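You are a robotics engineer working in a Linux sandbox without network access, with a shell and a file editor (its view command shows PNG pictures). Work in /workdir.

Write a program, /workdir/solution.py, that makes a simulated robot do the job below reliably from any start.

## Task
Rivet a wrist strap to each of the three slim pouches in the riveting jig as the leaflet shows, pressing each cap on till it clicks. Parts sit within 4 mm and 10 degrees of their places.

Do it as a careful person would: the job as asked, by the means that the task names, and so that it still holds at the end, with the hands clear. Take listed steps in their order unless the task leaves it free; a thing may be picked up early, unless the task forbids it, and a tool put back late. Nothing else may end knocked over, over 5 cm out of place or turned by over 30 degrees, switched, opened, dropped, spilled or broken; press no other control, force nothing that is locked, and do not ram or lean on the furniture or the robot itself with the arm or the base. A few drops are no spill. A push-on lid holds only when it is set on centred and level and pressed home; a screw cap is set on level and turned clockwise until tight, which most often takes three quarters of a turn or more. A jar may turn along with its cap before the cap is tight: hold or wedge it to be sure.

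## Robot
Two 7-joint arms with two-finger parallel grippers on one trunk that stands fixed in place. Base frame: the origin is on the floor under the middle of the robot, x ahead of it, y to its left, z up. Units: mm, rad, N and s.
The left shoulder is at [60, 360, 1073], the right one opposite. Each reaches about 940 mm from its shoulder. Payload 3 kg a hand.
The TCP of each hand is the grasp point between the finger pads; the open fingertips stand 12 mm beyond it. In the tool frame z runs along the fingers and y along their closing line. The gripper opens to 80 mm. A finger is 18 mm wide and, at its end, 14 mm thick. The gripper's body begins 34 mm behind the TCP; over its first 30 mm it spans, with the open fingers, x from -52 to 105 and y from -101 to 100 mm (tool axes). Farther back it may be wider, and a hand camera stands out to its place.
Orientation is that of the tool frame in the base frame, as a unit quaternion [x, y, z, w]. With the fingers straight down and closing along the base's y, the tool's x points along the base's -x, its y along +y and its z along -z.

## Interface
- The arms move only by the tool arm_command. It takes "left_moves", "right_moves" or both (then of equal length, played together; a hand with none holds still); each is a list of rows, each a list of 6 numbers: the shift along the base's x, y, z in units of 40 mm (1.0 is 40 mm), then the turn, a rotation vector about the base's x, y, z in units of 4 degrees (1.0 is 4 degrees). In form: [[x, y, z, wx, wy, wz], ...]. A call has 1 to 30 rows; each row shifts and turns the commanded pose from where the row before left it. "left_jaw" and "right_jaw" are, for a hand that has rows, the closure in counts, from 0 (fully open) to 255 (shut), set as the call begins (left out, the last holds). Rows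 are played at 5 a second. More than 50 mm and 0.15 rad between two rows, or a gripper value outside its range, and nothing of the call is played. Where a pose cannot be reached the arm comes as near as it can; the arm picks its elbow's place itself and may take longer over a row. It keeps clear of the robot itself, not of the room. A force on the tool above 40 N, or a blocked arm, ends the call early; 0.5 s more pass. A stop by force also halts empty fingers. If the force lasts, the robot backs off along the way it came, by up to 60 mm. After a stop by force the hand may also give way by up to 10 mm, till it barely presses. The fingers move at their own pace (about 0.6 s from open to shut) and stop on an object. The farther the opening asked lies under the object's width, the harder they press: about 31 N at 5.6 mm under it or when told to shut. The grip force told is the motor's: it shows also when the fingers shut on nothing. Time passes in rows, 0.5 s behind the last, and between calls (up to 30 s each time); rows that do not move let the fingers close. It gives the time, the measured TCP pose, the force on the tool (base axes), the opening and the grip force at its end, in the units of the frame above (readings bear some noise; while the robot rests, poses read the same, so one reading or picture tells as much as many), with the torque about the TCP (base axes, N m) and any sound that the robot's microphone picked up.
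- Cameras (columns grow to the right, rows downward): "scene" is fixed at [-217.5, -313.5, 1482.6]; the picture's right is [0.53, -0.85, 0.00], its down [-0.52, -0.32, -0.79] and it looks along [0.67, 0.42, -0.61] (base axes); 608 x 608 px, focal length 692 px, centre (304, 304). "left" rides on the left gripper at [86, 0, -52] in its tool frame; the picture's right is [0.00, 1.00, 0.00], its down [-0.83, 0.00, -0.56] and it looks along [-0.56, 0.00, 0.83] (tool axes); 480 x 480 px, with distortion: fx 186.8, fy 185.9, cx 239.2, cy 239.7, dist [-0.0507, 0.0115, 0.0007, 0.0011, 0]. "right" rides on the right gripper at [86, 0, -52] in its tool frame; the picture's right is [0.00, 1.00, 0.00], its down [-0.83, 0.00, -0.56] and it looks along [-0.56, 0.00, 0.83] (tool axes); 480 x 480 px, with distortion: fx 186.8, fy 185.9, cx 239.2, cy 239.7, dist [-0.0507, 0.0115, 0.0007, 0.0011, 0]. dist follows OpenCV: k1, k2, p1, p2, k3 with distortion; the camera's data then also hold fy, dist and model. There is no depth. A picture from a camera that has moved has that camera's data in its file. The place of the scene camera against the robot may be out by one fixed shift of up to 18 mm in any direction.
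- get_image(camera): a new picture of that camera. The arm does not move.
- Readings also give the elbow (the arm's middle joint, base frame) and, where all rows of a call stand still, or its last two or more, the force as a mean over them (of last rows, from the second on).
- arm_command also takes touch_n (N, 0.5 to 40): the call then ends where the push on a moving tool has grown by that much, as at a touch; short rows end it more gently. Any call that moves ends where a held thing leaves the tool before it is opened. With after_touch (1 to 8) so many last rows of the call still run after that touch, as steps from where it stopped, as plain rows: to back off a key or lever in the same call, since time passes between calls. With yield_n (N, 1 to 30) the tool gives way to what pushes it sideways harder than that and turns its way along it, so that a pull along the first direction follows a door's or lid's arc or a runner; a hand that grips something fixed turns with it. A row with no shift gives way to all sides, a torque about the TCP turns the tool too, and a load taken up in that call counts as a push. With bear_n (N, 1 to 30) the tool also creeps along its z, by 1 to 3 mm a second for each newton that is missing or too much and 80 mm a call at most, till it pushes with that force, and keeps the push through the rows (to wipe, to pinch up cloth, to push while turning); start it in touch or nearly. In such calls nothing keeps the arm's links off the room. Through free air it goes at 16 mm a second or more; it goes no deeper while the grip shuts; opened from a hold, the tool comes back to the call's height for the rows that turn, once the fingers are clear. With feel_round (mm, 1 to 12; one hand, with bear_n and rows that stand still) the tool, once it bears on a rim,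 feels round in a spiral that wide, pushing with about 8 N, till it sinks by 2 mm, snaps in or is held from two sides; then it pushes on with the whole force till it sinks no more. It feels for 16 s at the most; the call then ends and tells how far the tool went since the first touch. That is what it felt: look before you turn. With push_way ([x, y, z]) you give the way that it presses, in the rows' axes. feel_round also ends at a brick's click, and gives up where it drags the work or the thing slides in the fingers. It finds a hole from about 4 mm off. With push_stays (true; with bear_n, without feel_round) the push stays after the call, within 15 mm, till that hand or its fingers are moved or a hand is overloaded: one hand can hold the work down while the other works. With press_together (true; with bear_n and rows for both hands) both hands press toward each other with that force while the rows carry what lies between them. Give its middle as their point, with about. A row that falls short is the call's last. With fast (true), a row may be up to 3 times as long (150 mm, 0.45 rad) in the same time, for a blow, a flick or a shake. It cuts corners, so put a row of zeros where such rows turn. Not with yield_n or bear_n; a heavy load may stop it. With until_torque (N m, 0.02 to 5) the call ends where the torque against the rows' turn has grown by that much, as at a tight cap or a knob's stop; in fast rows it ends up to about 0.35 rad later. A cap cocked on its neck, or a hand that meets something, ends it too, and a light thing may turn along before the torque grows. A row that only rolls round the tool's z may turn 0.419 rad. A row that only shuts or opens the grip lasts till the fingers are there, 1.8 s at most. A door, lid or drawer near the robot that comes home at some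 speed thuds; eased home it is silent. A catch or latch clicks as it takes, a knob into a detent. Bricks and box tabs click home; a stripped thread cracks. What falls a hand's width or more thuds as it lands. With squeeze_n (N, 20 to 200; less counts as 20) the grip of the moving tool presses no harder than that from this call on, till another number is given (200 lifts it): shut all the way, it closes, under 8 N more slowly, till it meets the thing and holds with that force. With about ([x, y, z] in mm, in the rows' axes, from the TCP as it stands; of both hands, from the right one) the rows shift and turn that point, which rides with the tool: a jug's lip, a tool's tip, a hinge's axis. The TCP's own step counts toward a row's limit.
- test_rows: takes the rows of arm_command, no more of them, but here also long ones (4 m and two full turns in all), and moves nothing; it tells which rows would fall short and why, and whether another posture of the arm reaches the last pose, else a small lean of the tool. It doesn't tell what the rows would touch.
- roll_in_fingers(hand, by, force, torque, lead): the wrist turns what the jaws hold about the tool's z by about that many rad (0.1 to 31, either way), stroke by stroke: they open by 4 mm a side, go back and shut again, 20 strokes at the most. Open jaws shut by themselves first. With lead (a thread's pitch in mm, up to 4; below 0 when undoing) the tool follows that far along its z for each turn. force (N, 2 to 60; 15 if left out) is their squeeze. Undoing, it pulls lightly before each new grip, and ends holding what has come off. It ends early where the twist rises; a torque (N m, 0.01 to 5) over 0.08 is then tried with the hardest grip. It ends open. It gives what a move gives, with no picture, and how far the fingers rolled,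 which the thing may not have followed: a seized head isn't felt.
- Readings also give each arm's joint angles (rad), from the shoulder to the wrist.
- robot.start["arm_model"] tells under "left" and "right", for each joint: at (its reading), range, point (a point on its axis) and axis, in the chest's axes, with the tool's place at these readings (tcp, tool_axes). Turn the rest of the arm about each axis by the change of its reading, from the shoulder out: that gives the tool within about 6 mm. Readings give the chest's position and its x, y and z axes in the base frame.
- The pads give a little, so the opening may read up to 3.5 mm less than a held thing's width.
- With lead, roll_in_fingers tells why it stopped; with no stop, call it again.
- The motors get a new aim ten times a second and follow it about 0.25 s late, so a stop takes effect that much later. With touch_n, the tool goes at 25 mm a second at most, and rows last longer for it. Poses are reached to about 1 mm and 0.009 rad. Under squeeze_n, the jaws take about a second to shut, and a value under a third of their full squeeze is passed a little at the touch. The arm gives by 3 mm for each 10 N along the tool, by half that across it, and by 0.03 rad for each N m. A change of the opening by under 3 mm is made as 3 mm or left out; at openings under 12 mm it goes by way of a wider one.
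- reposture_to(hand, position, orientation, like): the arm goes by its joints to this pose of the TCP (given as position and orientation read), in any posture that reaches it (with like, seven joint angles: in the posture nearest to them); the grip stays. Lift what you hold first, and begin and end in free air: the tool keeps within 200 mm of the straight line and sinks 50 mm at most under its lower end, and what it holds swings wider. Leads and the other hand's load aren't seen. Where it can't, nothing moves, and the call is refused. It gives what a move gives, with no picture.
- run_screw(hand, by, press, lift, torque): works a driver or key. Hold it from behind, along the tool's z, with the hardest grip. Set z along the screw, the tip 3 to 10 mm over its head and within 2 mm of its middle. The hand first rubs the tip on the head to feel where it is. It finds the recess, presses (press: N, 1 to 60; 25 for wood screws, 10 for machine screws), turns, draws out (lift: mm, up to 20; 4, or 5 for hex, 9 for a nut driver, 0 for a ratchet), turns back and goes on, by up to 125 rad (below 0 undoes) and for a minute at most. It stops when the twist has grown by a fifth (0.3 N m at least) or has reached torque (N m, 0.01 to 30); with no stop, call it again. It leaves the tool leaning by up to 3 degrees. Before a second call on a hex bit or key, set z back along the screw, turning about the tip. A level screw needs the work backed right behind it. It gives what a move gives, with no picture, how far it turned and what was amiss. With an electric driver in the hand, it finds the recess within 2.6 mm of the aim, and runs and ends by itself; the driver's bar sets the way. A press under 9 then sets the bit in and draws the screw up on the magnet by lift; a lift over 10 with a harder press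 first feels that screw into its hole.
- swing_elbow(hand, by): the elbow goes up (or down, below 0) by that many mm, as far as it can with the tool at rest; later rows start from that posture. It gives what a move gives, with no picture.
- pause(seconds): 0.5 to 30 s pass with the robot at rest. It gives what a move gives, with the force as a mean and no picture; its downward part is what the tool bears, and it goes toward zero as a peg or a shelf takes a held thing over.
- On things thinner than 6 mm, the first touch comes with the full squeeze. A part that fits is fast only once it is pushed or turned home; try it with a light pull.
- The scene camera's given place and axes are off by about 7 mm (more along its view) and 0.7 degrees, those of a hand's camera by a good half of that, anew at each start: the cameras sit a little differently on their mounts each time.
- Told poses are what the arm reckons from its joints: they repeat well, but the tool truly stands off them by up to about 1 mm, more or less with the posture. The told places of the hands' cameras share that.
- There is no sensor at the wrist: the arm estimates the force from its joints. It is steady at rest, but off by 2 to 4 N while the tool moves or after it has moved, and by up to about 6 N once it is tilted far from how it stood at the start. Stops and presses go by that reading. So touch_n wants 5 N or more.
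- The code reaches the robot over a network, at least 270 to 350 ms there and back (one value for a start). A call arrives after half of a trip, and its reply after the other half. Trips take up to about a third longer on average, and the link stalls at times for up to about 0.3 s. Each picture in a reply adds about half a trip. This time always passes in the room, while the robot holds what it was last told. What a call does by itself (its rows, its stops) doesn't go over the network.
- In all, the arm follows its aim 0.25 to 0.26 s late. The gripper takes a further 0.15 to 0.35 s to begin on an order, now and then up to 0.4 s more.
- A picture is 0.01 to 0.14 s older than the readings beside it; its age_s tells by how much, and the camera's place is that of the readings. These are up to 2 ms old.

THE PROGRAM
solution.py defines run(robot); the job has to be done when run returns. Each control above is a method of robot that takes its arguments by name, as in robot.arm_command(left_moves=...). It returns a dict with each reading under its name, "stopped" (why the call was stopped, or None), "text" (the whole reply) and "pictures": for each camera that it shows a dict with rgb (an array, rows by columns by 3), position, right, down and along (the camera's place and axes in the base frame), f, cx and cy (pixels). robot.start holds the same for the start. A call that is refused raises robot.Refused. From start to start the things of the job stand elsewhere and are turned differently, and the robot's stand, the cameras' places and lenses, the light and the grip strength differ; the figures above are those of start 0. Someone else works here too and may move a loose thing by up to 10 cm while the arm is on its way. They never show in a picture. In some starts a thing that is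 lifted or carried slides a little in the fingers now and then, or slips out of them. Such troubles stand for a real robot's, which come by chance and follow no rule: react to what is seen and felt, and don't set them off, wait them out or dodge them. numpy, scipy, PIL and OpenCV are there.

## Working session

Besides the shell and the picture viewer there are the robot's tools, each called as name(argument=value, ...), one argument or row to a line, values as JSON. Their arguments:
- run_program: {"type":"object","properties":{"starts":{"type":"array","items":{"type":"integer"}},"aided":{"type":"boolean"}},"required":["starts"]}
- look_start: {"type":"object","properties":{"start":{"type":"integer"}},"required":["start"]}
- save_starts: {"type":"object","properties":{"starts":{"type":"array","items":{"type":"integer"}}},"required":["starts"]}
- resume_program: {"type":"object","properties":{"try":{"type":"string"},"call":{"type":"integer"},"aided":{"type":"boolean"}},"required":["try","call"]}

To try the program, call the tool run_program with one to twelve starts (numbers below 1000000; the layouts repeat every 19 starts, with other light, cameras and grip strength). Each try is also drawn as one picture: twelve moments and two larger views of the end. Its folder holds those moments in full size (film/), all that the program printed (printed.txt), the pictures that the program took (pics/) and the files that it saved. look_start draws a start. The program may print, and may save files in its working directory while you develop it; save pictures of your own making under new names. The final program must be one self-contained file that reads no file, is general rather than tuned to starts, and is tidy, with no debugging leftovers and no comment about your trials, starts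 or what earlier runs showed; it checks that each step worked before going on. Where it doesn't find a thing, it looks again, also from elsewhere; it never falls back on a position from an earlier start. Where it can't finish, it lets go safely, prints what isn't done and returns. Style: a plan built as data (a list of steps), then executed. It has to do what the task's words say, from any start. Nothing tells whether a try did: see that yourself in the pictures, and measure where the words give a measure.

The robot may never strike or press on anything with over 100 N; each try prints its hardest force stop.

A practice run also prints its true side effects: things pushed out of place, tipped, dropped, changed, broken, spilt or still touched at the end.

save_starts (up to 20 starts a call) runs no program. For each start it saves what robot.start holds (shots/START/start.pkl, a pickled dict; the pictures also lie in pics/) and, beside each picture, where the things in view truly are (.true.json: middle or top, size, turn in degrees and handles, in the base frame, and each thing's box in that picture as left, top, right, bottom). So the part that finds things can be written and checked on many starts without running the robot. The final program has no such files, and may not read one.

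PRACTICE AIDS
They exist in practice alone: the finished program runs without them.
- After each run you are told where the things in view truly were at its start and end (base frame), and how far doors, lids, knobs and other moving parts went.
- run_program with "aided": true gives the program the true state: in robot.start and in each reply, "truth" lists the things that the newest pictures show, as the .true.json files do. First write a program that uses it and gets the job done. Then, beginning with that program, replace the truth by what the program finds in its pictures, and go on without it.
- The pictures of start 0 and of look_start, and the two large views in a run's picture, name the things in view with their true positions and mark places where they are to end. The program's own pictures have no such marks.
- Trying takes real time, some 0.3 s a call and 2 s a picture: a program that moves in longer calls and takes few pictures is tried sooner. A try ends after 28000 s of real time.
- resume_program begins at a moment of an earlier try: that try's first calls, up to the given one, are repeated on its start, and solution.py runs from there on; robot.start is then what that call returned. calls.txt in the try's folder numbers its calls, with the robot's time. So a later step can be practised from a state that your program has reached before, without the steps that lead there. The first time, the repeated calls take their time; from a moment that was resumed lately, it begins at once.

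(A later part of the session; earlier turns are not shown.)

```bash
cd /workdir && cat src/c_shapes.py src/d_hand.py src/e_room.py
```

```text
# ---------------------------------------------------------------- the things
# Each has its own frame, with z up from its underside. The pouch and the tab
# have their origin at the hole; x points away from the robot when they lie in
# the jig.

TABLE_ABOUT = 740.0
LOW_THINGS_TOP = 34.0
TABLE_TOP = ((-230.0, 235.0), (-490.0, 680.0))
BOARD = (95.0, 85.0, 9.0)
BOARD_ROWS, TAB_X, TAB_Z, CAP_X, CAP_Z = (50.0, 0.0, -50.0), -33.5, 21.0, 62.3, 19.0
PLATE = (105.0, 150.0, 10.0)
ANVIL_X, ANVIL_YS, ANVIL_TOP, CUP_FLOOR = -45.8, (-95.0, 0.0, 95.0), 19.6, 16.8
POST_HEAD, POST_LENGTH = 3.0, 15.0
FLAP_LOW, FLAP_TOP = 9.5, 12.5
POUCH_LOW, POUCH_HIGH = (-12.6, -16.8, 0.0), (138.2, 38.7, 22.0)
POUCH_MIDDLE = (62.8, 10.95)
TAB_THICK, TAB_RING, TAB_STUD = 3.5, -24.7, -44.2
CAP_RESTING = 28.0
CAP_PROFILE = ((6.4, 0.0), (6.4, 4.8), (5.7, 6.0), (4.2, 6.8), (2.2, 7.2), (0.5, 7.3))
HEAD_PROFILE = ((4.8, 0.0), (5.6, 0.8), (6.0, 1.8), (6.0, POST_HEAD))


def skirted(outline, eye, drop):
    """The outline of a slab: where a side faces the eye, its lower edge bounds the slab."""
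    outline = outline.copy()
    outline[facing(outline, eye) > 0, 2] -= drop
    return outline


def jig_shape(eye):
    x, y, z = PLATE
    edges = polyline([(x, y), (-x, y), (-x, -y), (x, -y)], z, ANY, 6)
    parts = [edges[facing(edges, eye) < 0.3]]
    for y in ANVIL_YS:
        parts += [circle((ANVIL_X, y, ANVIL_TOP - 0.5), 10.1, BRIGHTER, 16),
                  circle((ANVIL_X, y, ANVIL_TOP), 6.35, DARKER, 24),
                  line((-82.85, y - 10, 23.3), (-82.85, y + 10, 23.3), ANY, 2.5)]
    return np.vstack(parts)


def anvil_shape(eye):
    return np.vstack([circle((0, 0, -0.5), 10.1, BRIGHTER, 16), circle((0, 0, 0), 6.35, DARKER, 32)])


def stem_shape(eye, low=POST_HEAD + 1):
    toward = unit(np.array([eye[0], eye[1], 0.0]))
    side = 2.0 * np.array([-toward[1], toward[0], 0.0])
    top, bottom = np.array([0, 0, POST_LENGTH - 1.0]), np.array([0, 0, low])
    tip = circle((0, 0, POST_LENGTH - 0.5), 1.75, ANY, 16)
    if math.hypot(eye[0], eye[1]) < 0.3 * abs(eye[2]):
        return tip
    tip = tip[tip[:, :3] @ toward * eye[2] < 0]
    return np.vstack([line(side + bottom, side + top, ANY, 1.0), line(top - side, bottom - side, ANY, 1.0), tip])


def crosses(points, eye, radius, low, high):
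    """Whether the lines from points to the eye pass through a cylinder about the z axis."""
    path = points[:, None] + span(0.5, 20, 0.5)[:, None] * unit(eye - points)[:, None]
    return ((np.hypot(path[..., 0], path[..., 1]) < radius) & (path[..., 2] > low) & (path[..., 2] < high)).any(1)


def silhouette(profile, eye):
    """The outline of a convex turned part with this profile of radii and heights."""
    angle = np.radians(span(0, 352.5, 7.5))
    body = np.vstack([np.c_[radius * np.cos(angle), radius * np.sin(angle), np.full(len(angle), z)] for radius, z in profile])
    ahead = unit(-eye)
    right = unit(np.cross(ahead, (0.001, 0.002, 1)))
    rays = body - eye
    flat = np.c_[rays @ right, rays @ np.cross(right, ahead)] / (rays @ ahead)[:, None]
    rim = body[cv2.convexHull(flat.astype(np.float32), returnPoints=False).ravel()]
    steps = np.roll(rim, -1, 0) - rim
    return np.c_[rim + steps / 2, unit(steps), np.full(len(rim), ANY)]


def head_shape(eye):
    """A post's head: its upper edge from above, else its silhouette and the flat under it."""
    rise = unit(eye)[2]
    head = circle((0, 0, POST_HEAD), 6.0, ANY, 36) if rise > 0.45 else silhouette(HEAD_PROFILE, eye)
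    if rise < -0.3:
        head = np.vstack([head, circle((0, 0, 0), HEAD_PROFILE[0][0], ANY, 24)])
    return head[~crosses(head[:, :3], eye, 2.7, POST_HEAD, POST_LENGTH + 0.5)]


def post_shape(eye):
    stem = stem_shape(eye)
    return np.vstack([head_shape(eye), stem[~crosses(stem[:, :3], eye, 6.3, 0, POST_HEAD)]])


def board_shape(eye):
    x, y, z = BOARD
    edges = polyline([(-x, -y), (x, -y), (x, y), (-x, y), (-x, -y)], z, ANY, 5)
    return skirted(edges, eye, z)


def cap_shape(eye):
    """The dome against what lies behind it."""
    outline = silhouette(CAP_PROFILE, eye)
    return outline[outline[:, 2] > 3.0]


def dome_shape(eye):
    """The part of the cap that mirrors the ceiling; its wall mirrors the floor."""
    return silhouette(((6.15, 5.2), *CAP_PROFILE[2:]), eye)


def toppled_cap_shape(eye):
    """The whole cap, with its flat underside and the hole in it where they show."""
    outline = [silhouette(CAP_PROFILE, eye)]
    if unit(eye)[2] < -0.3:
        outline += [circle((0, 0, 0), radius, kind, 24) * (1, -1, 1, 1, -1, 1, 1) for radius, kind in ((6.3, BRIGHTER), (2.2, DARKER))]
    return np.vstack(outline)


def gripped_cap_shape(eye):
    """Over the dark tab the whole cap stands out."""
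    outline = silhouette(CAP_PROFILE, eye)
    outline[:, 6] = BRIGHTER
    return outline


def two_faced(shape):
    """A pouch's back is the mirror image of its face."""
    def either(eye):
        if eye[2] > POUCH_HIGH[2] / 2:
            return shape(eye)
        outline = shape(eye * (1, 1, -1) + (0, 0, POUCH_HIGH[2])) * (1, 1, -1, -1, -1, 1, 1)
        outline[:, 2] += POUCH_HIGH[2]
        return outline
    return either


@two_faced
def flap_shape(eye):
    (x, right, _), (_, left, _) = POUCH_LOW, POUCH_HIGH
    edges = polyline([(11, left), (x, left), (x, right), (11, right)], FLAP_TOP, DARKER, 2.5)
    stitches = [polyline([(-10.5, y + 1), (-10.5, y - 1)], FLAP_TOP, BRIGHTER, 2) for y in span(-10.6, 34.4, 5)]
    stitches += [polyline([(-9.4, y - 1), (-9.4, y + 1)], FLAP_TOP, BRIGHTER, 2) for y in span(-10.6, 34.4, 5)]
    edges = skirted(edges, eye, FLAP_TOP - FLAP_LOW)
    edges[:, 6] = ANY
    return np.vstack([edges, circle((0, 0, FLAP_TOP), 2.9, ANY, 28), *stitches])


def gripped_flap_shape(eye, opening):
    """Between the fingers the pouch is squashed to their opening."""
    outline = flap_shape(eye)
    outline[:, 1] *= min(1.0, (opening + 1.2) / (POUCH_HIGH[1] - POUCH_LOW[1]))
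    return outline


@two_faced
def pouch_shape(eye):
    (_, right, _), (end, left, _) = POUCH_LOW, POUCH_HIGH
    sides = np.vstack([polyline([(15, right), (end - 3, right)], 11.0, DARKER, 4),
                       polyline([(end - 3, left), (15, left)], 11.0, DARKER, 4)])
    return np.vstack([flap_shape(eye), sides[np.abs(facing(sides, eye)) < 0.45]])


def tab_shape(eye):
    half = [(10.9, 0), (10.9, 5.8), (4.2, 11.2), (0, 11.5), (-5.8, 11.4), (-14.5, 5.5), (-17.5, 5.5)]
    edges = np.vstack([polyline(half, TAB_THICK, DARKER, 1.2), polyline([(-21.05, 5), (-21.05, 0)], TAB_THICK, DARKER, 1.2),
                       polyline([(-29.2, 0), (-29.2, 3.8)], 4.7, DARKER, 1.2),
                       polyline([(-33, 4), (-39, 4)], 4.7, DARKER, 1.5),
                       polyline([(-49, 4), (-56, 4)], 4.7, DARKER, 1.5)])
    outline = [skirted(mirrored(edges), eye, TAB_THICK), circle((TAB_STUD, 0, 5.3), 3.7, BRIGHTER, 16)]
    if unit(eye)[2] > 0.9:
        outline.append(circle((0, 0, TAB_THICK), 2.45, DARKER, 20))
    return np.vstack(outline)


def lying_tab_shape(eye):
    """With the steel ring and the start of the strap, which show where the tab lies on something dark."""
    outer, inner = (circle((TAB_RING, 0, 2.2), radius, BRIGHTER, 40)[6:15] for radius in (9.2, 7.0))
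    strap = polyline([(-58.5, 6.3), (-67, 6.6)], 3.0, DARKER)
    return np.vstack([tab_shape(eye), mirrored(np.vstack([outer, inner * (1, 1, 1, -1, -1, -1, 1), strap]))])


# ---------------------------------------------------------------- the hands

class Trouble(Exception):
    """A step did not go as planned and has to be tried anew."""


OPEN = 80.0
STILL = np.zeros(6)
EASY_POSTURE = [-0.64, -0.6, 0.0, 2.8, 0.0, 0.9, -0.64]


class Hand:
    """One arm with its gripper and camera. Poses are (x, y, z, yaw, tilt). `offset` makes the two
    arms agree on places; `held` is the frame, in the tool's, of the `part` in the fingers."""

    def __init__(self, robot, name):
        self.robot, self.name = robot, name
        self.side = 1 if name == 'left' else -1
        self.shoulder = np.array([60.0, 360.0 * self.side, 1073.0])
        self.mount = NOMINAL_MOUNT
        self.offset, self.bias = np.zeros(3), np.zeros(3)
        self.part, self.grip, self.held = None, None, None
        self.reply, self.clicks = robot.start, 0
        self.angles = np.zeros(2)
        self.adopt_orientation()
        self.setback = self.told_setback(robot.start['pictures'][name])

    def told_setback(self, picture):
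        """By how much the told camera is off its drawn place along its view, beyond the arm's own error."""
        along = apply(inverse(self.tool @ NOMINAL_MOUNT), picture['position'])[2]
        return along if abs(along) > 1.5 else 0.0

    def reading(self, what):
        return np.array(self.reply[f'{self.name}_{what}'], float)

    @property
    def tool(self):
        return frame(self.reading('position') + self.bias, Rotation.from_quat(self.reading('orientation')).as_matrix())

    @property
    def pose(self):
        return np.r_[self.tool[:3, 3], self.angles]

    @property
    def opening(self):
        return float(self.reading('gripper_width'))

    @property
    def load(self):
        return placed(self.held, SOLIDS[self.part.kind]) if self.part else []

    @property
    def dropped(self):
        return self.part is not None and self.opening < max(self.grip.width - 4, self.grip.width / 2)

    @property
    def twisted(self):
        """Whether the upper arm has rolled so far that its joints may run into their ends."""
        return abs(self.reading('joint angles')[2]) > 1.3

    def short_of(self, pose):
        return np.linalg.norm(self.pose[:3] - pose[:3])

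    def untwist(self):
        here = {what: self.reading(what).tolist() for what in ('position', 'orientation')}
        self.reply = self.robot.reposture_to(hand=self.name, like=EASY_POSTURE, **here)
        self.adopt_orientation()

    def adopt_orientation(self):
        """Take the measured orientation for the commanded one, as the robot does after a stop."""
        self.aim = self.tool[:3, :3]
        yaw = heading(self.aim[:, 1]) - 90
        upright = turn(0, 0, -yaw) @ self.aim
        self.angles = np.array([self.angles[0] + wrap(yaw - self.angles[0]), -math.degrees(math.asin(upright[0, 2]))])

    def send(self, rows, opening=None, **options):
        options[f'{self.name}_moves'] = [[float(v) for v in row] for row in rows]
        if opening is not None:
            options[f'{self.name}_jaw'] = int(round(np.clip(255 * (1 - opening / OPEN), 0, 255)))
        self.reply = self.robot.arm_command(**options)
        self.clicks += 'snap' in str(self.reply.get('heard'))
        return self.reply['stopped']

    def move(self, *poses, step=45.0, opening=None, **options):
        """Go through the poses in straight lines. Gives the reason if the robot stopped early."""
        here, axes, plan = self.pose, self.aim, []
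        for pose in poses:
            change = np.array(pose, float) - here
            count = max(1, math.ceil(np.linalg.norm(change[:3]) / step), math.ceil(np.linalg.norm(change[3:]) / 7.5))
            for k in range(1, count + 1):
                between = here + change * k / count
                spin = Rotation.from_matrix(tool_frame(between)[:3, :3] @ axes.T).as_rotvec(degrees=True)
                spin = unit(spin) * min(np.linalg.norm(spin), 8.4)
                axes = turn(*spin) @ axes
                plan.append((np.r_[change[:3] / count / 40, spin / 4], between[3:], axes))
            here = here + change
        for first in range(0, len(plan), 30):
            chunk = plan[first:first + 30]
            stopped = self.send([row for row, _, _ in chunk], opening, **options)
            self.angles, self.aim = chunk[-1][1:]
            if Rotation.from_matrix(self.aim.T @ self.tool[:3, :3]).magnitude() > 0.03:
                self.adopt_orientation()
            if self.part and stopped and 'left the tool' in stopped:
                self.send([STILL] * 3)
            if self.dropped:
                raise Trouble(f'the {self.part.kind} slipped out of the fingers')
            if stopped:
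                return stopped
        return None

    def go(self, *poses, **options):
        """A move through free air."""
        stopped = self.move(*poses, **options)
        if not stopped and self.short_of(poses[-1]) > 3:
            stopped = self.send([STILL] * 3)
        if not stopped and 3 < self.short_of(poses[-1]) < 15:
            stopped = self.move(poses[-1], **options)
        if stopped or self.short_of(poses[-1]) > 4:
            raise Trouble(f'the {self.name} arm did not arrive ({stopped or "out of reach"})')

    def set_jaws(self, opening, rows=3):
        self.send([STILL] * rows, opening)

    def take(self, part, grip, centre):
        """Note that the fingers hold a part; in shutting they have drawn its centre between them."""
        self.part, self.held, part.state = part, inverse(self.tool) @ part.frame, 'held'
        self.grip = grip._replace(width=self.opening)
        self.held[1, 3] -= apply(self.held, centre)[1]

    def give_up(self):
        """Note that the part is no longer held, and give it."""
        part, self.part = self.part, None
        part.frame, part.state, part.spent = self.tool @ self.held, 'loose', []
        return part

    def let_go(self):
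        """As a last resort, lower what is still held till it rests, and leave it there."""
        if self.part:
            self.give_up()
            above = self.pose
            self.move(np.r_[above[:2], TABLE_ABOUT, above[3:]], step=4, touch_n=6)
            self.set_jaws(self.grip.opening)
            self.move(raised(above, 20), step=8, touch_n=10)

    def look(self):
        picture = self.robot.get_image(camera=self.name)['pictures'][self.name]
        view = View(picture, self.mount, self.opening)
        view.tool[:3, 3] += self.offset - self.setback * np.array(picture['along'])
        self.bias = view.tool[:3, 3] - self.reading('position')
        return view


def raised(pose, by):
    return np.array(pose, float) + (0, 0, by, 0, 0)


def pose_at(place, point, yaw, tilt=0.0):
    """The pose that brings a point of the tool's frame to a place."""
    return np.r_[place - apply(tool_frame((0, 0, 0, yaw, tilt)), point), yaw, tilt]


def camera_pose(place, yaw, tilt=0.0):
    return pose_at(place, NOMINAL_MOUNT[:3, 3], yaw, tilt)


def calibrate(hand, views, jig):
    """Fit the camera's mount and the jig's place together. The fingers tie the camera to the
    tool; the jig, seen from several sides, gives the camera's true direction."""
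    first = np.median([locate_fingers(view).x for view in views], axis=0)
    for view in views:
        view.mount = NOMINAL_MOUNT @ nudge(first)
    shifts = grid(span(-18, 18, 1), span(-18, 18, 1), [0])
    jig = ranked(best_shift(views, jig_shape, jig @ level(0, 0, 0, yaw), shifts) for yaw in span(-3, 3, 1))[0].frame
    sights = [Sight(view, jig_shape, lambda x, view=view: inverse(view.tool @ NOMINAL_MOUNT @ nudge(x)) @ jig @ level(*x[6:]))
              for view in views]
    sights += [Sight(view, lambda eye, view=view: finger_outline(view.opening),
                     lambda x: inverse(NOMINAL_MOUNT @ nudge(x)), False) for view in views]
    result = fit(sights, (*first, 0, 0, 0, 0), (3, 3, 3, 1, 1, 1, 8, 8, 4, 3), (6, 4, 3, 2, 1.5, 1.5))
    hand.mount = NOMINAL_MOUNT @ nudge(result.x)
    return Found(jig @ level(*result.x[6:]), min(result.support))


# ---------------------------------------------------------------- keeping clear
# A solid is a list of boxes; a box is the frame at its middle and its half sizes.

def box(low, high, base=np.eye(4)):
    low, high = np.array(low, float), np.array(high, float)
    return base @ frame((low + high) / 2), np.abs(high - low) / 2


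def placed(base, solid):
    return [(base @ middle, half) for middle, half in solid]


def bottom(solid):
    return min(middle[2, 3] - np.abs(middle[2, :3]) @ half for middle, half in solid)


def round_box(radius, low, high):
    """An upright cylinder, as the four boxes that make up an octagon."""
    return [box((-radius, -0.415 * radius, low), (radius, 0.415 * radius, high), level(0, 0, 0, yaw)) for yaw in (0, 45, 90, 135)]


LEAFLET = frame((112, 0, 0), turn(0, 21.3, 0))
LEAFLET_HALF = 210.0
TALL_THINGS = [
    box((-1, -LEAFLET_HALF, 0), (4, LEAFLET_HALF, 320), LEAFLET),
    box((0, -120, 0), (130, 120, 320), LEAFLET),
    box((233, -2000, -500), (900, 2000, 2000)),
    box((187, -2000, -500), (900, -485, 2000)),
]
TABLE = [box((TABLE_TOP[0][0], TABLE_TOP[1][0], -50), (TABLE_TOP[0][1], TABLE_TOP[1][1], 0))]
JIG_SOLID = [box((-PLATE[0], -PLATE[1], 0), PLATE), box((112, -LEAFLET_HALF, 0), (233, LEAFLET_HALF, 4))] + [
    part for y in ANVIL_YS for part in (
        box((ANVIL_X - 10, y - 10, 0), (ANVIL_X + 10, y + 10, ANVIL_TOP)), box((-101, y - 12, 0), (-82, y + 12, 28)),
        box((75, y - 25, 0), (81, y - 19, 28)), box((75, y + 42, 0), (81, y + 48, 28)))]
BOARD_SOLID = [box((-BOARD[0], -BOARD[1], 0), BOARD)] + [
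    part for y in BOARD_ROWS for part in (
        box((CAP_X - 4, y - 4, 0), (CAP_X + 4, y + 4, CAP_Z + 3)), box((-96, y - 8, 0), (TAB_X - 3, y + 8, TAB_Z)),
        box((-6, y - 9, 0), (12, y + 9, BOARD[2] + 2)))]
SOLIDS = {
    'post': [box((-6, -6, 0), (6, 6, POST_HEAD)), box((-2, -2, 0), (2, 2, POST_LENGTH))],
    'pouch': [box((x, POUCH_LOW[1], POUCH_HIGH[2] - top), (end, POUCH_HIGH[1], top))
              for x, end, top in ((25, POUCH_HIGH[0], POUCH_HIGH[2]), (POUCH_LOW[0], 14, FLAP_TOP), (14, 25, 17))],
    'tab': [box((-14, -11, 0), (11, 11, TAB_THICK)), box((-55, -9, 0), (-14, 9, 5)), box((-100, -10, -14), (-55, 10, 5)),
            box((-125, -18, -21), (-100, 18, -10)), box((-164, -18, -21), (-125, 18, -20))],
    'cap': [box((-6.6, -6.6, 0), (6.6, 6.6, 7))],
}
FLAT_BOXES = {'post': 0, 'pouch': 3, 'tab': 1, 'cap': 0}
HAND_SOLID = [
    box((-20, -103, -107), (20, 103, -34)), box((-32, -32, -112), (32, 32, -88)),
    box((-52, -17, -81), (-20, 17, -44)),
    box((77, -13, -83), (112, 13, -48)), box((20, -6, -101), (80, 6, -70)),
    box((-31, -93, -153), (31, -30, -110)), box((-7, 30, -128), (7, 104, -106)),
] + round_box(45, -300, -110)
SIDESTEPS = ((0, 0), (15, 0), (35, 0), (0, 25), (0, 50), (5, 75), (0, 100))
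FINGER_STEPS = ((9, 0, 14.3, -6, FINGERTIP), (10.5, 7, 21, -18, -6), (10.5, 10, 30, -36, -18))
WRIST_BACK, WRIST_OFFSET, WRIST_HALF = 207.0, 88.0, (58.0, 135.0, 58.0)


def hand_solid(opening):
    return HAND_SOLID + [box((-x, side * (opening / 2 + inner), top), (x, side * (opening / 2 + outer), tip))
                         for x, inner, outer, top, tip in FINGER_STEPS for side in (1, -1)]


def wrist_frame(hand, tool):
    """Where the forearm ends; y runs along the axis of the joint there."""
    flange = apply(tool, (0, 0, -WRIST_BACK))
    axis = unit(np.cross(tool[:3, 2], (hand.shoulder - flange) * (1, 1, 0)))
    inward = np.cross(axis, tool[:3, 2])
    return frame(flange + WRIST_OFFSET * inward, np.c_[inward, axis, tool[:3, 2]])


def is_flipping(pose):
    """Whether the fingers are nearly level, as for tipping a pouch over."""
    return pose[4] < -50


def reach_margin(hand, pose):
    """How much the elbow and the wrist have to spare in this pose; below zero it is out of reach.
    Nearly level fingers cannot point away from the shoulder."""
    arm = wrist_frame(hand, tool_frame(pose))[:3, 3] - hand.shoulder
    length, twist = np.linalg.norm(arm), (pose[3] - heading(arm)) * hand.side
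    sideways = 3 * (abs(twist) - 55) if is_flipping(pose) else math.inf
    return min(length - 215, 695 - length, 3 * (twist + 200), 3 * (110 - twist), sideways)


def separation(frames, halves, solid):
    """For each of a stack of solids a lower bound on its distance from another solid."""
    others, sizes = np.array([middle for middle, _ in solid]), np.array([half for _, half in solid])
    axes = frames[:, :, None, :3, :3].swapaxes(-1, -2)
    cosines = axes @ others[:, :3, :3]
    offset = (axes @ (others[:, :3, 3] - frames[:, :, None, :3, 3])[..., None])[..., 0]
    a, b, spread = halves[:, None, :, None], sizes[:, None, :], np.abs(cosines)
    faces = np.maximum(np.abs(offset) - a[..., 0] - (spread * b).sum(-1),
                       np.abs((offset[..., None] * cosines).sum(-2)) - sizes - (spread * a).sum(-2))
    one, two = [1, 2, 0], [2, 0, 1]
    edges = (np.abs(offset[..., two, None] * cosines[..., one, :] - offset[..., one, None] * cosines[..., two, :])
             - a[..., one, :] * spread[..., two, :] - a[..., two, :] * spread[..., one, :]
             - b[..., one] * spread[..., two] - b[..., two] * spread[..., one]) / np.sqrt(np.maximum(1 - spread ** 2, 1e-4))
    return np.maximum(faces.max(-1), np.where(spread < 0.999, edges, -np.inf).max((-1, -2))).min((1, 2))


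def near(solid, point, distance):
    """The boxes of a solid that come within a horizontal distance of a point."""
    return [(middle, half) for middle, half in solid if apart(middle[:3, 3], point) - np.linalg.norm(half) < distance]


def distinct(way):
    return way[:1] + [b for a, b in zip(way, way[1:]) if np.linalg.norm(b - a) > 0.01]


class Part:
    """A loose thing as last seen. `state` is 'loose', 'held' or 'fitted'; `spent` lists the poses in which
    taking it or setting it down failed. A part that cannot be taken is `doubted`: it may be something else."""

    def __init__(self, kind, place):
        self.kind, self.frame, self.state = kind, place, 'loose'
        self.spent, self.doubted = [], False

    @property
    def position(self):
        return self.frame[:3, 3]

    @property
    def solid(self):
        return placed(self.frame, SOLIDS[self.kind])


class Room:
    """What stands in the hands' way."""

    def __init__(self, jig):
        self.jig, self.board, self.parts = jig, None, []

    @property
    def table(self):
        return self.jig[2, 3]

    def on_board(self, part):
        return self.board is not None and (np.abs(apply(inverse(self.board), part.position)[:2]) < BOARD[:2]).all()

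    def solids(self, but=None):
        """What lies on the table, each with the number of its first boxes that a part can rest on."""
        solids = [(placed(self.jig, JIG_SOLID), 1)] + ([(placed(self.board, BOARD_SOLID), 1)] if self.board is not None else [])
        return solids + [(part.solid, FLAT_BOXES[part.kind]) for part in self.parts if part is not but and part.state != 'held']

    def things(self, but=None):
        return [piece for solid, _ in self.solids(but) for piece in solid]

    def fixtures(self):
        """The small things that rise from the floor."""
        return [piece for solid, flat in self.solids() for piece in solid[flat:]]

    def floor(self, points, but=None):
        """Height of the table or of the flat thing on it under each point."""
        height = np.full(np.shape(points)[:-1], self.table)
        for middle, half in (piece for solid, flat in self.solids(but) for piece in solid[:flat]):
            over = (np.abs(apply(inverse(middle), points)[..., :2]) < half[:2]).all(-1)
            height = np.where(over, np.maximum(height, middle[2, 3] + half[2]), height)
        return height

    def gaps(self, hand, poses, opening, load=(), but=None, only_tall=False):
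        """For each pose the distance from the tall things, and from the table and what lies on it."""
        solid = hand_solid(opening) + list(load)
        tools = np.array([tool_frame(pose) for pose in poses])
        frames = tools[:, None] @ np.array([middle for middle, _ in solid])
        frames = np.concatenate([frames, [[wrist_frame(hand, tool)] for tool in tools]], 1)
        halves = np.array([half for _, half in solid] + [WRIST_HALF])
        tall = separation(frames, halves, placed(self.jig, TALL_THINGS))
        if only_tall:
            return tall
        bottoms = frames[..., 2, 3] - (np.abs(frames[..., 2, :3]) * halves).sum(-1) - self.table
        low = bottoms.min(1) - LOW_THINGS_TOP
        close = low < 10
        if close.any():
            deep = bottoms.min(0) < LOW_THINGS_TOP + 10
            places = frames[close][:, deep, :3, 3].reshape(-1, 3)
            centre = places.mean(0)
            radius = max(apart(centre, place) for place in places) + np.linalg.norm(halves[deep], axis=1).max() + 10
            low[close] = separation(frames[close][:, deep], halves[deep], placed(self.jig, TABLE) + near(self.things(but), centre, radius))
        return tall, np.minimum(low, 10)

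    def passes(self, hand, way, opening, load, but, needs):
        """Whether the hand keeps the needed gaps all along a way."""
        for a, b in zip(way, way[1:]):
            count = 2 + int(max(np.linalg.norm((b - a)[:3]) / 10, np.abs(b - a)[3:].max() / 4))
            poses = np.linspace(a, b, count)
            tall, low = self.gaps(hand, poses, opening, load, but)
            if tall.min() < needs[0] or low.min() < needs[1] or min(reach_margin(hand, pose) for pose in poses) < needs[2]:
                return False
        return True

    def needs(self, hand, poses, opening, load, but):
        """The gaps to keep near these poses: the usual ones, or less where they leave no more."""
        tall, low = self.gaps(hand, poses, opening, load, but)
        return min(20, tall.min() - 1.5), min(3.5, low.min() - 0.5), min(-10, *(reach_margin(hand, pose) - 5 for pose in poses))

    def way_out(self, hand, pose, opening, load=(), but=None):
        """Poses that lead from a pose up to the height for crossing, from where the hand can draw back."""
        tall, low, reach = self.needs(hand, [pose], opening, load, but)
        outward = math.copysign(1, pose[1] - self.jig[1, 3])
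        rise = self.table + LOW_THINGS_TOP + 6 - bottom(placed(tool_frame(pose), hand_solid(opening) + list(load)))
        rise = rise if rise > 2 else 0.0
        for squeeze, (back, aside), first in itertools.product((0, 3.5), SIDESTEPS, (rise, min(rise, 13))):
            beside = pose + (-back, aside * outward, 0, 0, 0)
            way = [pose, raised(pose, first), raised(beside, first), raised(beside, rise)]
            drawn = np.r_[min(beside[0], self.jig[0, 3] + 20), way[-1][1:]]
            if self.passes(hand, [way[-1], drawn], opening, load, but, (tall - squeeze, low, -math.inf)) \
                    and self.passes(hand, way, opening, load, but, (tall - squeeze, low, reach)):
                return distinct(way)
        return None

    def allows(self, hand, pose, opening, load=(), but=None, tall=20, low=2.5):
        """Whether the hand can get to a pose with these gaps; the one below it may be 3 mm less."""
        if reach_margin(hand, pose) < 15:
            return False
        gaps = self.gaps(hand, [pose, raised(pose, 3)], opening, load, but)
        return gaps[0].min() >= tall and gaps[1][1] >= low and self.way_out(hand, pose, opening, load, but) is not None

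    def route(self, hand, goal, opening, load=(), but=None):
        """Poses that lead from where the hand is to the goal, over the things and round the leaflet."""
        out, back = self.way_out(hand, hand.pose, opening, load, but), self.way_out(hand, goal, opening, load, but)
        if out and back:
            needs = self.needs(hand, [out[0], out[-1], back[0], back[-1]], opening, load, but)
            if apart(out[0], goal) < 40 and self.passes(hand, [out[0], goal], opening, load, but, needs):
                return [goal]
            for lift, limit in itertools.product((0, 20, 60), (math.inf, 60, 20, -20, -60, -110)):
                ends = [np.r_[min(pose[0], self.jig[0, 3] + limit), raised(pose, lift)[1:]] for pose in (out[-1], back[-1])]
                for bend in ([], [np.r_[self.jig[0, 3] - 20, np.mean(ends, 0)[1:]]]):
                    way = [out[-1], ends[0], *bend, ends[1], back[-1]]
                    if self.passes(hand, way, opening, load, but, needs):
                        return distinct(out + way[1:-1] + back[::-1])[1:] or [goal]
        raise Trouble(f'no clear way for the {hand.name} arm')
```

```bash
cd /workdir && cat src/f_finding.py
```

```text
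# ---------------------------------------------------------------- finding things

STEEL_TINT = (-0.01, -0.055)


def tints(view):
    """Logarithms of red and blue against green, with the gripper's grey body as neutral."""
    logs = np.log(view.smooth + 4)
    tint = np.dstack([logs[..., 0] - logs[..., 1], logs[..., 2] - logs[..., 1]])
    return tint - np.median(tint[-25:].reshape(-1, 2), axis=0)


def redness(view):
    """How much redder than the green table top each pixel is."""
    red = tints(view)[..., 0]
    return red - np.percentile(red[view.hidden == 0], 15)


def darkness(view, width):
    """Logarithm of how much darker each pixel is than what surrounds things of this many pixels."""
    green = np.log(cv2.GaussianBlur(view.rgb[..., 1], (0, 0), 1.0) + 4)
    return cv2.morphologyEx(green, cv2.MORPH_BLACKHAT, np.ones((width, width), np.uint8))


def lightness(view):
    """Logarithm of each pixel's brightness against the picture's usual one."""
    logs = np.log(view.smooth[..., 1] + 4)
    return soft(logs - np.median(logs[view.hidden == 0]), -1, 1)


def pouch_colour(view):
    """Dark, and neither as green as the table nor as brown as the jig."""
    return np.min([soft(darkness(view, 121), 0.2, 0.6), soft(redness(view), 0.03, 0.1), soft(tints(view)[..., 1], -0.065, 0.015)], axis=0)


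def shine(view):
    """How much each pixel looks like steel: grey without being dark, or a small glint; more so at an edge."""
    grey = soft(np.linalg.norm(tints(view) - STEEL_TINT, axis=-1), 0.12, 0.04)
    logs = np.log(view.smooth + 4)
    glint = logs[..., 1] - np.log(cv2.medianBlur(view.smooth[..., 1].astype(np.uint8), 21) + 4.0)
    edge = np.hypot(cv2.Sobel(logs, -1, 1, 0), cv2.Sobel(logs, -1, 0, 1)).max(-1)
    return np.minimum(np.maximum(grey, soft(glint, 0.1, 0.4)), soft(darkness(view, 41), 0.75, 0.45)) + np.tanh(edge / 0.32)


def gleam(view):
    """How much a white highlight close by stands out."""
    white = cv2.GaussianBlur(view.rgb.min(-1), (0, 0), 1.0)
    around = np.maximum(cv2.medianBlur(white.astype(np.uint8), 21), np.median(white[view.hidden == 0]))
    return soft(cv2.dilate(np.log((white + 4) / (around + 4.0)), np.ones((7, 7), np.uint8)), 0.05, 0.5)


def soft(values, low, high):
    """From -1 at `low` to 1 at `high`."""
    return np.clip(2 * (values - low) / (high - low) - 1, -1, 1).astype(np.float32)


class Chart:
    """A level grid of cells, onto which pictures are laid as if seen from straight above."""

    def __init__(self, base, xs, ys, z, cell):
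        self.cell = cell
        xs, ys = np.arange(*xs, cell), np.arange(*ys, cell)
        self.points = apply(base, np.stack([*np.meshgrid(xs, ys, indexing='ij'), np.full((len(xs), len(ys)), z)], -1))
        self.yaw = yaw_of(base)

    def lay(self, view, image, jig=None):
        """The image's value at each cell, and how finely the picture shows the cell (0: not at all)."""
        seen = apply(inverse(view.camera), self.points)
        uv = view.pixels(seen)
        shown = view.shows(uv) & (np.hypot(seen[..., 0], seen[..., 1]) < 2 * seen[..., 2])
        if jig is not None:
            shown &= ~behind_leaflet(view.camera[:3, 3], self.points, jig)
        reach = np.linalg.norm(seen, axis=-1)
        return sample(image, uv), shown * (view.camera[2, 3] - self.points[..., 2]) * (200 / reach) ** 3 / 200

    def merge(self, views, feature, jig=None, doubt=1e-3, unseen=0):
        laid = [self.lay(view, feature(view), jig) for view in views] + [(np.full(self.points.shape[:2], unseen), doubt)]
        return (sum(value * weight for value, weight in laid) / sum(weight for _, weight in laid)).astype(np.float32)

    def kernel(self, patches, yaw):
        """Patches are (low corner, high corner, value); later ones cover earlier ones."""
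        half = int(max(np.hypot(*np.abs([low, high]).max(0)) for low, high, _ in patches) / self.cell) + 1
        steps = np.arange(-half, half + 1) * self.cell
        local = np.stack(np.meshgrid(steps, steps, indexing='ij'), -1) @ turn(0, 0, yaw)[:2, :2]
        kernel = np.zeros(local.shape[:2], np.float32)
        for low, high, value in patches:
            kernel[((local >= low) & (local <= high)).all(-1)] = value
        for sign in (1, -1):
            kernel[kernel * sign > 0] /= 2 * max(abs(kernel[kernel * sign > 0].sum()), 1)
        return kernel

    def match(self, values, patches, yaws):
        """For each cell the best agreement (up to 1) with a pattern centred there, and its yaw."""
        stack = np.stack([cv2.filter2D(values, -1, self.kernel(patches, yaw), borderType=cv2.BORDER_CONSTANT) for yaw in yaws])
        return stack.max(0), np.asarray(yaws)[stack.argmax(0)]

    def peaks(self, score, least, spacing, yaws=None):
        """The best places in falling order."""
        score, found = score.copy(), []
        while score.max() > least and len(found) < 12:
            cell = np.unravel_index(score.argmax(), score.shape)
            place = self.points[cell]
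            found.append(Found(level(*place, self.yaw + (0 if yaws is None else yaws[cell])), float(score[cell])))
            score[np.linalg.norm(self.points - place, axis=-1) < spacing] = -np.inf
        return found


def behind_leaflet(eye, points, jig):
    local = inverse(jig @ LEAFLET)
    eye, points = apply(local, eye), apply(local, points)
    share = eye[0] / np.minimum(eye[0] - points[..., 0], -1e-6)
    crossing = eye[1] + share * (points[..., 1] - eye[1])
    return (points[..., 0] > -5) & (np.minimum(np.abs(crossing), np.abs(points[..., 1]) - 3) < LEAFLET_HALF + 5)


def spot_jig(view):
    chart = Chart(np.eye(4), (150, 1000), (-550, 850), TABLE_ABOUT + PLATE[2], 3.0)
    x, y, _ = PLATE
    patches = [((-x - 25, -y - 15), (x - 10, y + 15), -1), ((-x, -y), (x, y), 1)]
    score, yaws = chart.match(chart.merge([view], lambda v: soft(redness(v), 0.05, 0.17)), patches, span(-15, 15, 3))
    return [Found(found.frame @ level(0, 0, -PLATE[2]), found.support) for found in chart.peaks(score, 0.55, 200, yaws)]


def locate_board(views, jig):
    """The frame of the board that holds the tabs and caps, or None."""
    chart = Chart(jig, (-300, 300), (-650, -100), BOARD[2], 2.5)
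    x, y, _ = BOARD
    patches = [((-x - 12, -y - 12), (x + 12, y + 12), -1), ((-x, -y), (x, y), 1)]
    patches += [((TAB_X - 12, row - 9), (TAB_X + 9, row + 9), -1) for row in BOARD_ROWS]
    values = chart.merge(views, lambda v: soft(redness(v), 0.12, 0.24), jig)
    score, yaws = chart.match(values, patches, span(-60, 60, 3))
    for top, _ in chart.peaks(score, 0.5, 200, yaws):
        return locate(views, board_shape, top @ level(0, 0, -BOARD[2]), (3, 3, FIXED, FIXED, FIXED, 2), 0, (5, 4, 3, 2, 1.5)).frame
    return None


def spot_bars(views, room, height, half_width, gap=0):
    """Frames under the middles of dark things as long as a pouch; which end has the flap is left open."""
    chart = Chart(room.jig, *TABLE_TOP, height, 2.5)
    half = np.array([(POUCH_HIGH[0] - POUCH_LOW[0]) / 2 - gap, half_width])
    patches = [(-half - gap - 10, half + gap + 10, -1), (-half - gap, half + gap, 0), (-half, half, 1)]
    score, yaws = chart.match(chart.merge(views, pouch_colour, room.jig, unseen=-0.5), patches, span(-90, 86, 4))
    return [Found(found.frame @ level(0, 0, -height), found.support) for found in chart.peaks(score, 0.45, 45, yaws)]


def new_to(room, views):
    """The views with the known pouches and the tabs left out."""
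    known = [piece for part in room.parts if part.kind in ('pouch', 'tab') for piece in part.solid]
    return [view.without(known) for view in views]


def spot_pouches(views, room):
    """Those that lie beside a known pouch show best without it, those that lie on it only with it."""
    spots = [spot_bars(these, room, 16, (POUCH_HIGH[1] - POUCH_LOW[1]) / 2) for these in (new_to(room, views), views)]
    return ranked(spots[0] + [b for b in spots[1] if all(apart(a.frame[:3, 3], b.frame[:3, 3]) > 10 for a in spots[0])])


def spot_standing(views, room):
    """Pouches that stand on a long edge."""
    return spot_bars(new_to(room, views), room, 35, 8, 14)


def tabs_near(view, views, base, reach):
    """Tabs whose bright stud on its dark band shows in one picture within reach of a frame; all the pictures give their height."""
    def rear_shape(eye):
        outline = lying_tab_shape(eye)
        return outline[outline[:, 0] < -12]

    chart = Chart(base, (-reach - 50, reach + 50), (-reach - 50, reach + 50), 0, 1.5)
    patches = [((x - half, -2.6), (x + half, 2.6), sign) for x, half, sign in ((0, 2.6, 1), (-9.5, 3.5, -1), (9.5, 3.5, -1), (42.5, 3.5, -1))]
    score, yaws = chart.match(chart.merge([view], lightness), patches, span(0, 350, 10))
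    score[np.linalg.norm(chart.points - base[:3, 3], axis=-1) > reach] = 0
    for stud, _ in chart.peaks(score, 0.25, 14, yaws)[:3]:
        ray = stud[:3, 3] - view.camera[:3, 3]
        near_views = best_views(views, stud[:3, 3], 3) or [view]
        for pitch in (0, 14, -14):
            guesses = (stud @ level(0, 0, 0, yaw + end) @ frame(axes=turn(0, pitch, 0)) @ level(-TAB_STUD, 0, -5.3)
                       for yaw in span(-15, 15, 3) for end in (0, 180))
            guess = ranked(best_shift(near_views, rear_shape, guess, span(-18, 30, 2)[:, None] * ray / ray[2]) for guess in guesses)[0]
            found = locate(near_views, lying_tab_shape, guess.frame, (1.5, 1.5, 3, 8, 8, 3), 0, (4, 3, 2, 1.5, 1.5))
            yield Found(found.frame, found.support - 0.03 * (pitch != 0))


def spot_tabs(views, room):
    """Frames at the studs of tabs that are not known yet."""
    known = [piece for part in room.parts if part.kind != 'pouch' for piece in part.solid[:2]]
    spots = []
    for found in ranked(found for view in views for found in tabs_near(view.without(known), views, level(*view.camera[:2, 3], room.table + 20), 180)):
        stud = level(*apply(found.frame, (TAB_STUD, 0, 0)))
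        if found.support > 0.25 and all(apart(stud[:3, 3], spot.frame[:3, 3]) > 12 for spot in spots):
            spots.append(Found(stud, found.support))
    return spots


def spot_steel(views, room, feature=shine):
    """Places where something small and steely lies that is not a known thing."""
    chart = Chart(room.jig, (-215, 225), TABLE_TOP[1], 0.0, 1.5)
    chart.points[..., 2] = room.floor(chart.points) + 4
    views = [view.without(room.fixtures()) for view in views]
    values = chart.merge(views, feature, room.jig, 0.02, -1)
    middle = chart.match(values, [((-4.6, -4.6), (4.6, 4.6), 1)], [0])[0]
    around = np.sort([chart.match(values, [((8.5, -4), (14, 4), 1)], [yaw])[0] for yaw in span(0, 330, 30)], axis=0)
    return [Found(found.frame @ level(0, 0, -4), found.support) for found in chart.peaks(middle - around[-3:].mean(0), 0.2, 14)]


def spot_caps(views, room):
    return spot_steel(views, room, lambda view: 0.5 * shine(view) + 1.5 * gleam(view))


# Standing, leaning and lying: the lean, the azimuths to try, the fit's spread, and how much less to trust it.
POST_POSTURES = ((0, [0], FLAT, 0),
                 (40, span(0, 340, 20), (1.5, 1.5, 1.5, 10, 10, FIXED), 0.08),
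                 (109, span(0, 345, 15), (0.5, 1.5, 1.5, 10, FIXED, FIXED), 0))


def resting_post(place, lean, azimuth):
    """Frame of a post with its middle over a place on the floor and its stem leaning toward an azimuth."""
    axes = turn(0, 0, azimuth) @ turn(0, lean, 0)
    lowest = apply(frame(axes=axes), [(6, 0, 0), (6, 0, POST_HEAD), (2, 0, POST_LENGTH)])[:, 2].min()
    return frame(place - axes[:, 2] * (4, 4, 0) - (0, 0, lowest), axes)


def best_views(views, place, count):
    """The views that show a place from nearest by."""
    ring = place + 9 * circle((0, 0, 0.5), 1, ANY, 6)[:, :3]
    clear = [view for view in views if view.shows(view.project(ring)).all() and apply(inverse(view.camera), place)[2] > 20]
    return sorted(clear, key=lambda view: np.linalg.norm(view.camera[:3, 3] - place))[:count]


def settle_post(views, guess):
    """How a post near this place on the floor stands, leans or lies."""
    shifts = grid(span(-4, 4, 1), span(-4, 4, 1), [0])
    results = []
    for lean, azimuths, spread, doubt in POST_POSTURES:
        for posed, score in ranked(best_shift(views, post_shape, resting_post(guess[:3, 3], lean, azimuth), shifts) for azimuth in azimuths)[:3]:
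            found = locate(views, post_shape, posed, spread, 0, (2, 1.5, 1.5))
            if not lean or lean_of(found.frame) > 25:
                results.append((score + found.support + (0 if lean else 0.1), Found(found.frame, found.support - doubt)))
    return max(results, key=lambda entry: entry[0])[1]


def cup_is_empty(view, anvil):
    """An empty cup is darker than the anvil's top round it; a post's head is not."""
    def brightness(*radii):
        points = np.vstack([circle((0, 0, 0), radius, ANY, 16)[:, :3] for radius in radii])
        return np.median(sample(view.smooth, view.project(apply(anvil, points))[None]))
    return brightness(3.2, 4.0, 4.8) < 0.83 * brightness(7.5, 8.8)


def settle_pouch(views, guess):
    """How a pouch lies whose middle is near this frame, on its back or on its face. Its height and lean take two pictures."""
    free = len(views) > 1
    shifts = grid(span(-12, 12, 1.5), span(-12, 12, 1.5), span(-9, 33, 3) if free else [0])
    centre = np.array([*POUCH_MIDDLE, POUCH_HIGH[2] / 2])
    results = []
    for yaw, roll in itertools.product((0, 180), (0, 180)):
        end = best_shift(views, pouch_shape, guess @ level(0, 0, centre[2], yaw) @ frame(axes=turn(roll, 0, 0)) @ frame(-centre), shifts)
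        end = locate(views, pouch_shape, end.frame, (3, 3, 3, 3, 4, 4) if free else FLAT_TURNING, 0, (5, 4, 3, 2, 1.5, 1.5))
        end = locate(views, flap_shape, end.frame, (0.5, 0.5, FIXED, FIXED, FIXED, 0.5), 0, (1.5,))
        results.append(Found(end.frame, end.support - 0.04 * bool(roll)))
    return ranked(results)[0]


def settle_tab(views, guess):
    """How a tab lies whose stud is near this frame."""
    return ranked([Found(guess, 0.0), *(found for view in views for found in tabs_near(view, views, guess @ level(0, 0, 5), 20))])[0]


def is_bright(views, place):
    """Whether there is a white highlight at a place."""
    def whiteness(view):
        disc = apply(inverse(view.camera), place) + np.vstack([circle((0, 0, 0), radius, ANY, 16)[:, :3] for radius in (1, 2, 3, 4)])
        return np.percentile(sample(view.smooth, view.pixels(disc)[None]).min(-1), 90) / np.median(view.smooth[view.hidden == 0, 1])
    return np.median([whiteness(view) for view in views]) > 1.13


def settle_cap(views, guess):
    """How a cap near this place on the floor lies: upright unless another way fits clearly better."""
    free = len(views) > 1
    shifts = grid(span(-6, 6, 1), span(-6, 6, 1), span(-10, 12, 2) if free else [0])
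    results = [locate(views, dome_shape, best_shift(views, dome_shape, guess, shifts).frame, (1.5, 1.5, 1.5, 3, 3, FIXED) if free else FLAT)]
    middle = apply(results[0].frame, (0, 0, 4))
    shifts = grid(span(-3, 3, 1), span(-3, 3, 1), span(-3, 3, 1.5))
    for lean, azimuths in ((90, span(0, 340, 20)), (150, span(0, 300, 60))):
        guesses = (frame(middle, turn(0, 0, azimuth) @ turn(0, lean, 0)) @ level(0, 0, -3.3) for azimuth in azimuths)
        for posed, _ in ranked(best_shift(views, toppled_cap_shape, guess, shifts) for guess in guesses)[:2 * free]:
            found = locate(views, toppled_cap_shape, posed, (1.5, 1.5, 1.5, 15, 15, FIXED), 0, (2, 2, 1.5, 1.5))
            results.append(Found(found.frame, found.support - 0.05))
    return ranked(Found(place, support * is_bright(views, apply(place, (0, 0, 3.5)))) for place, support in results)[0]
```

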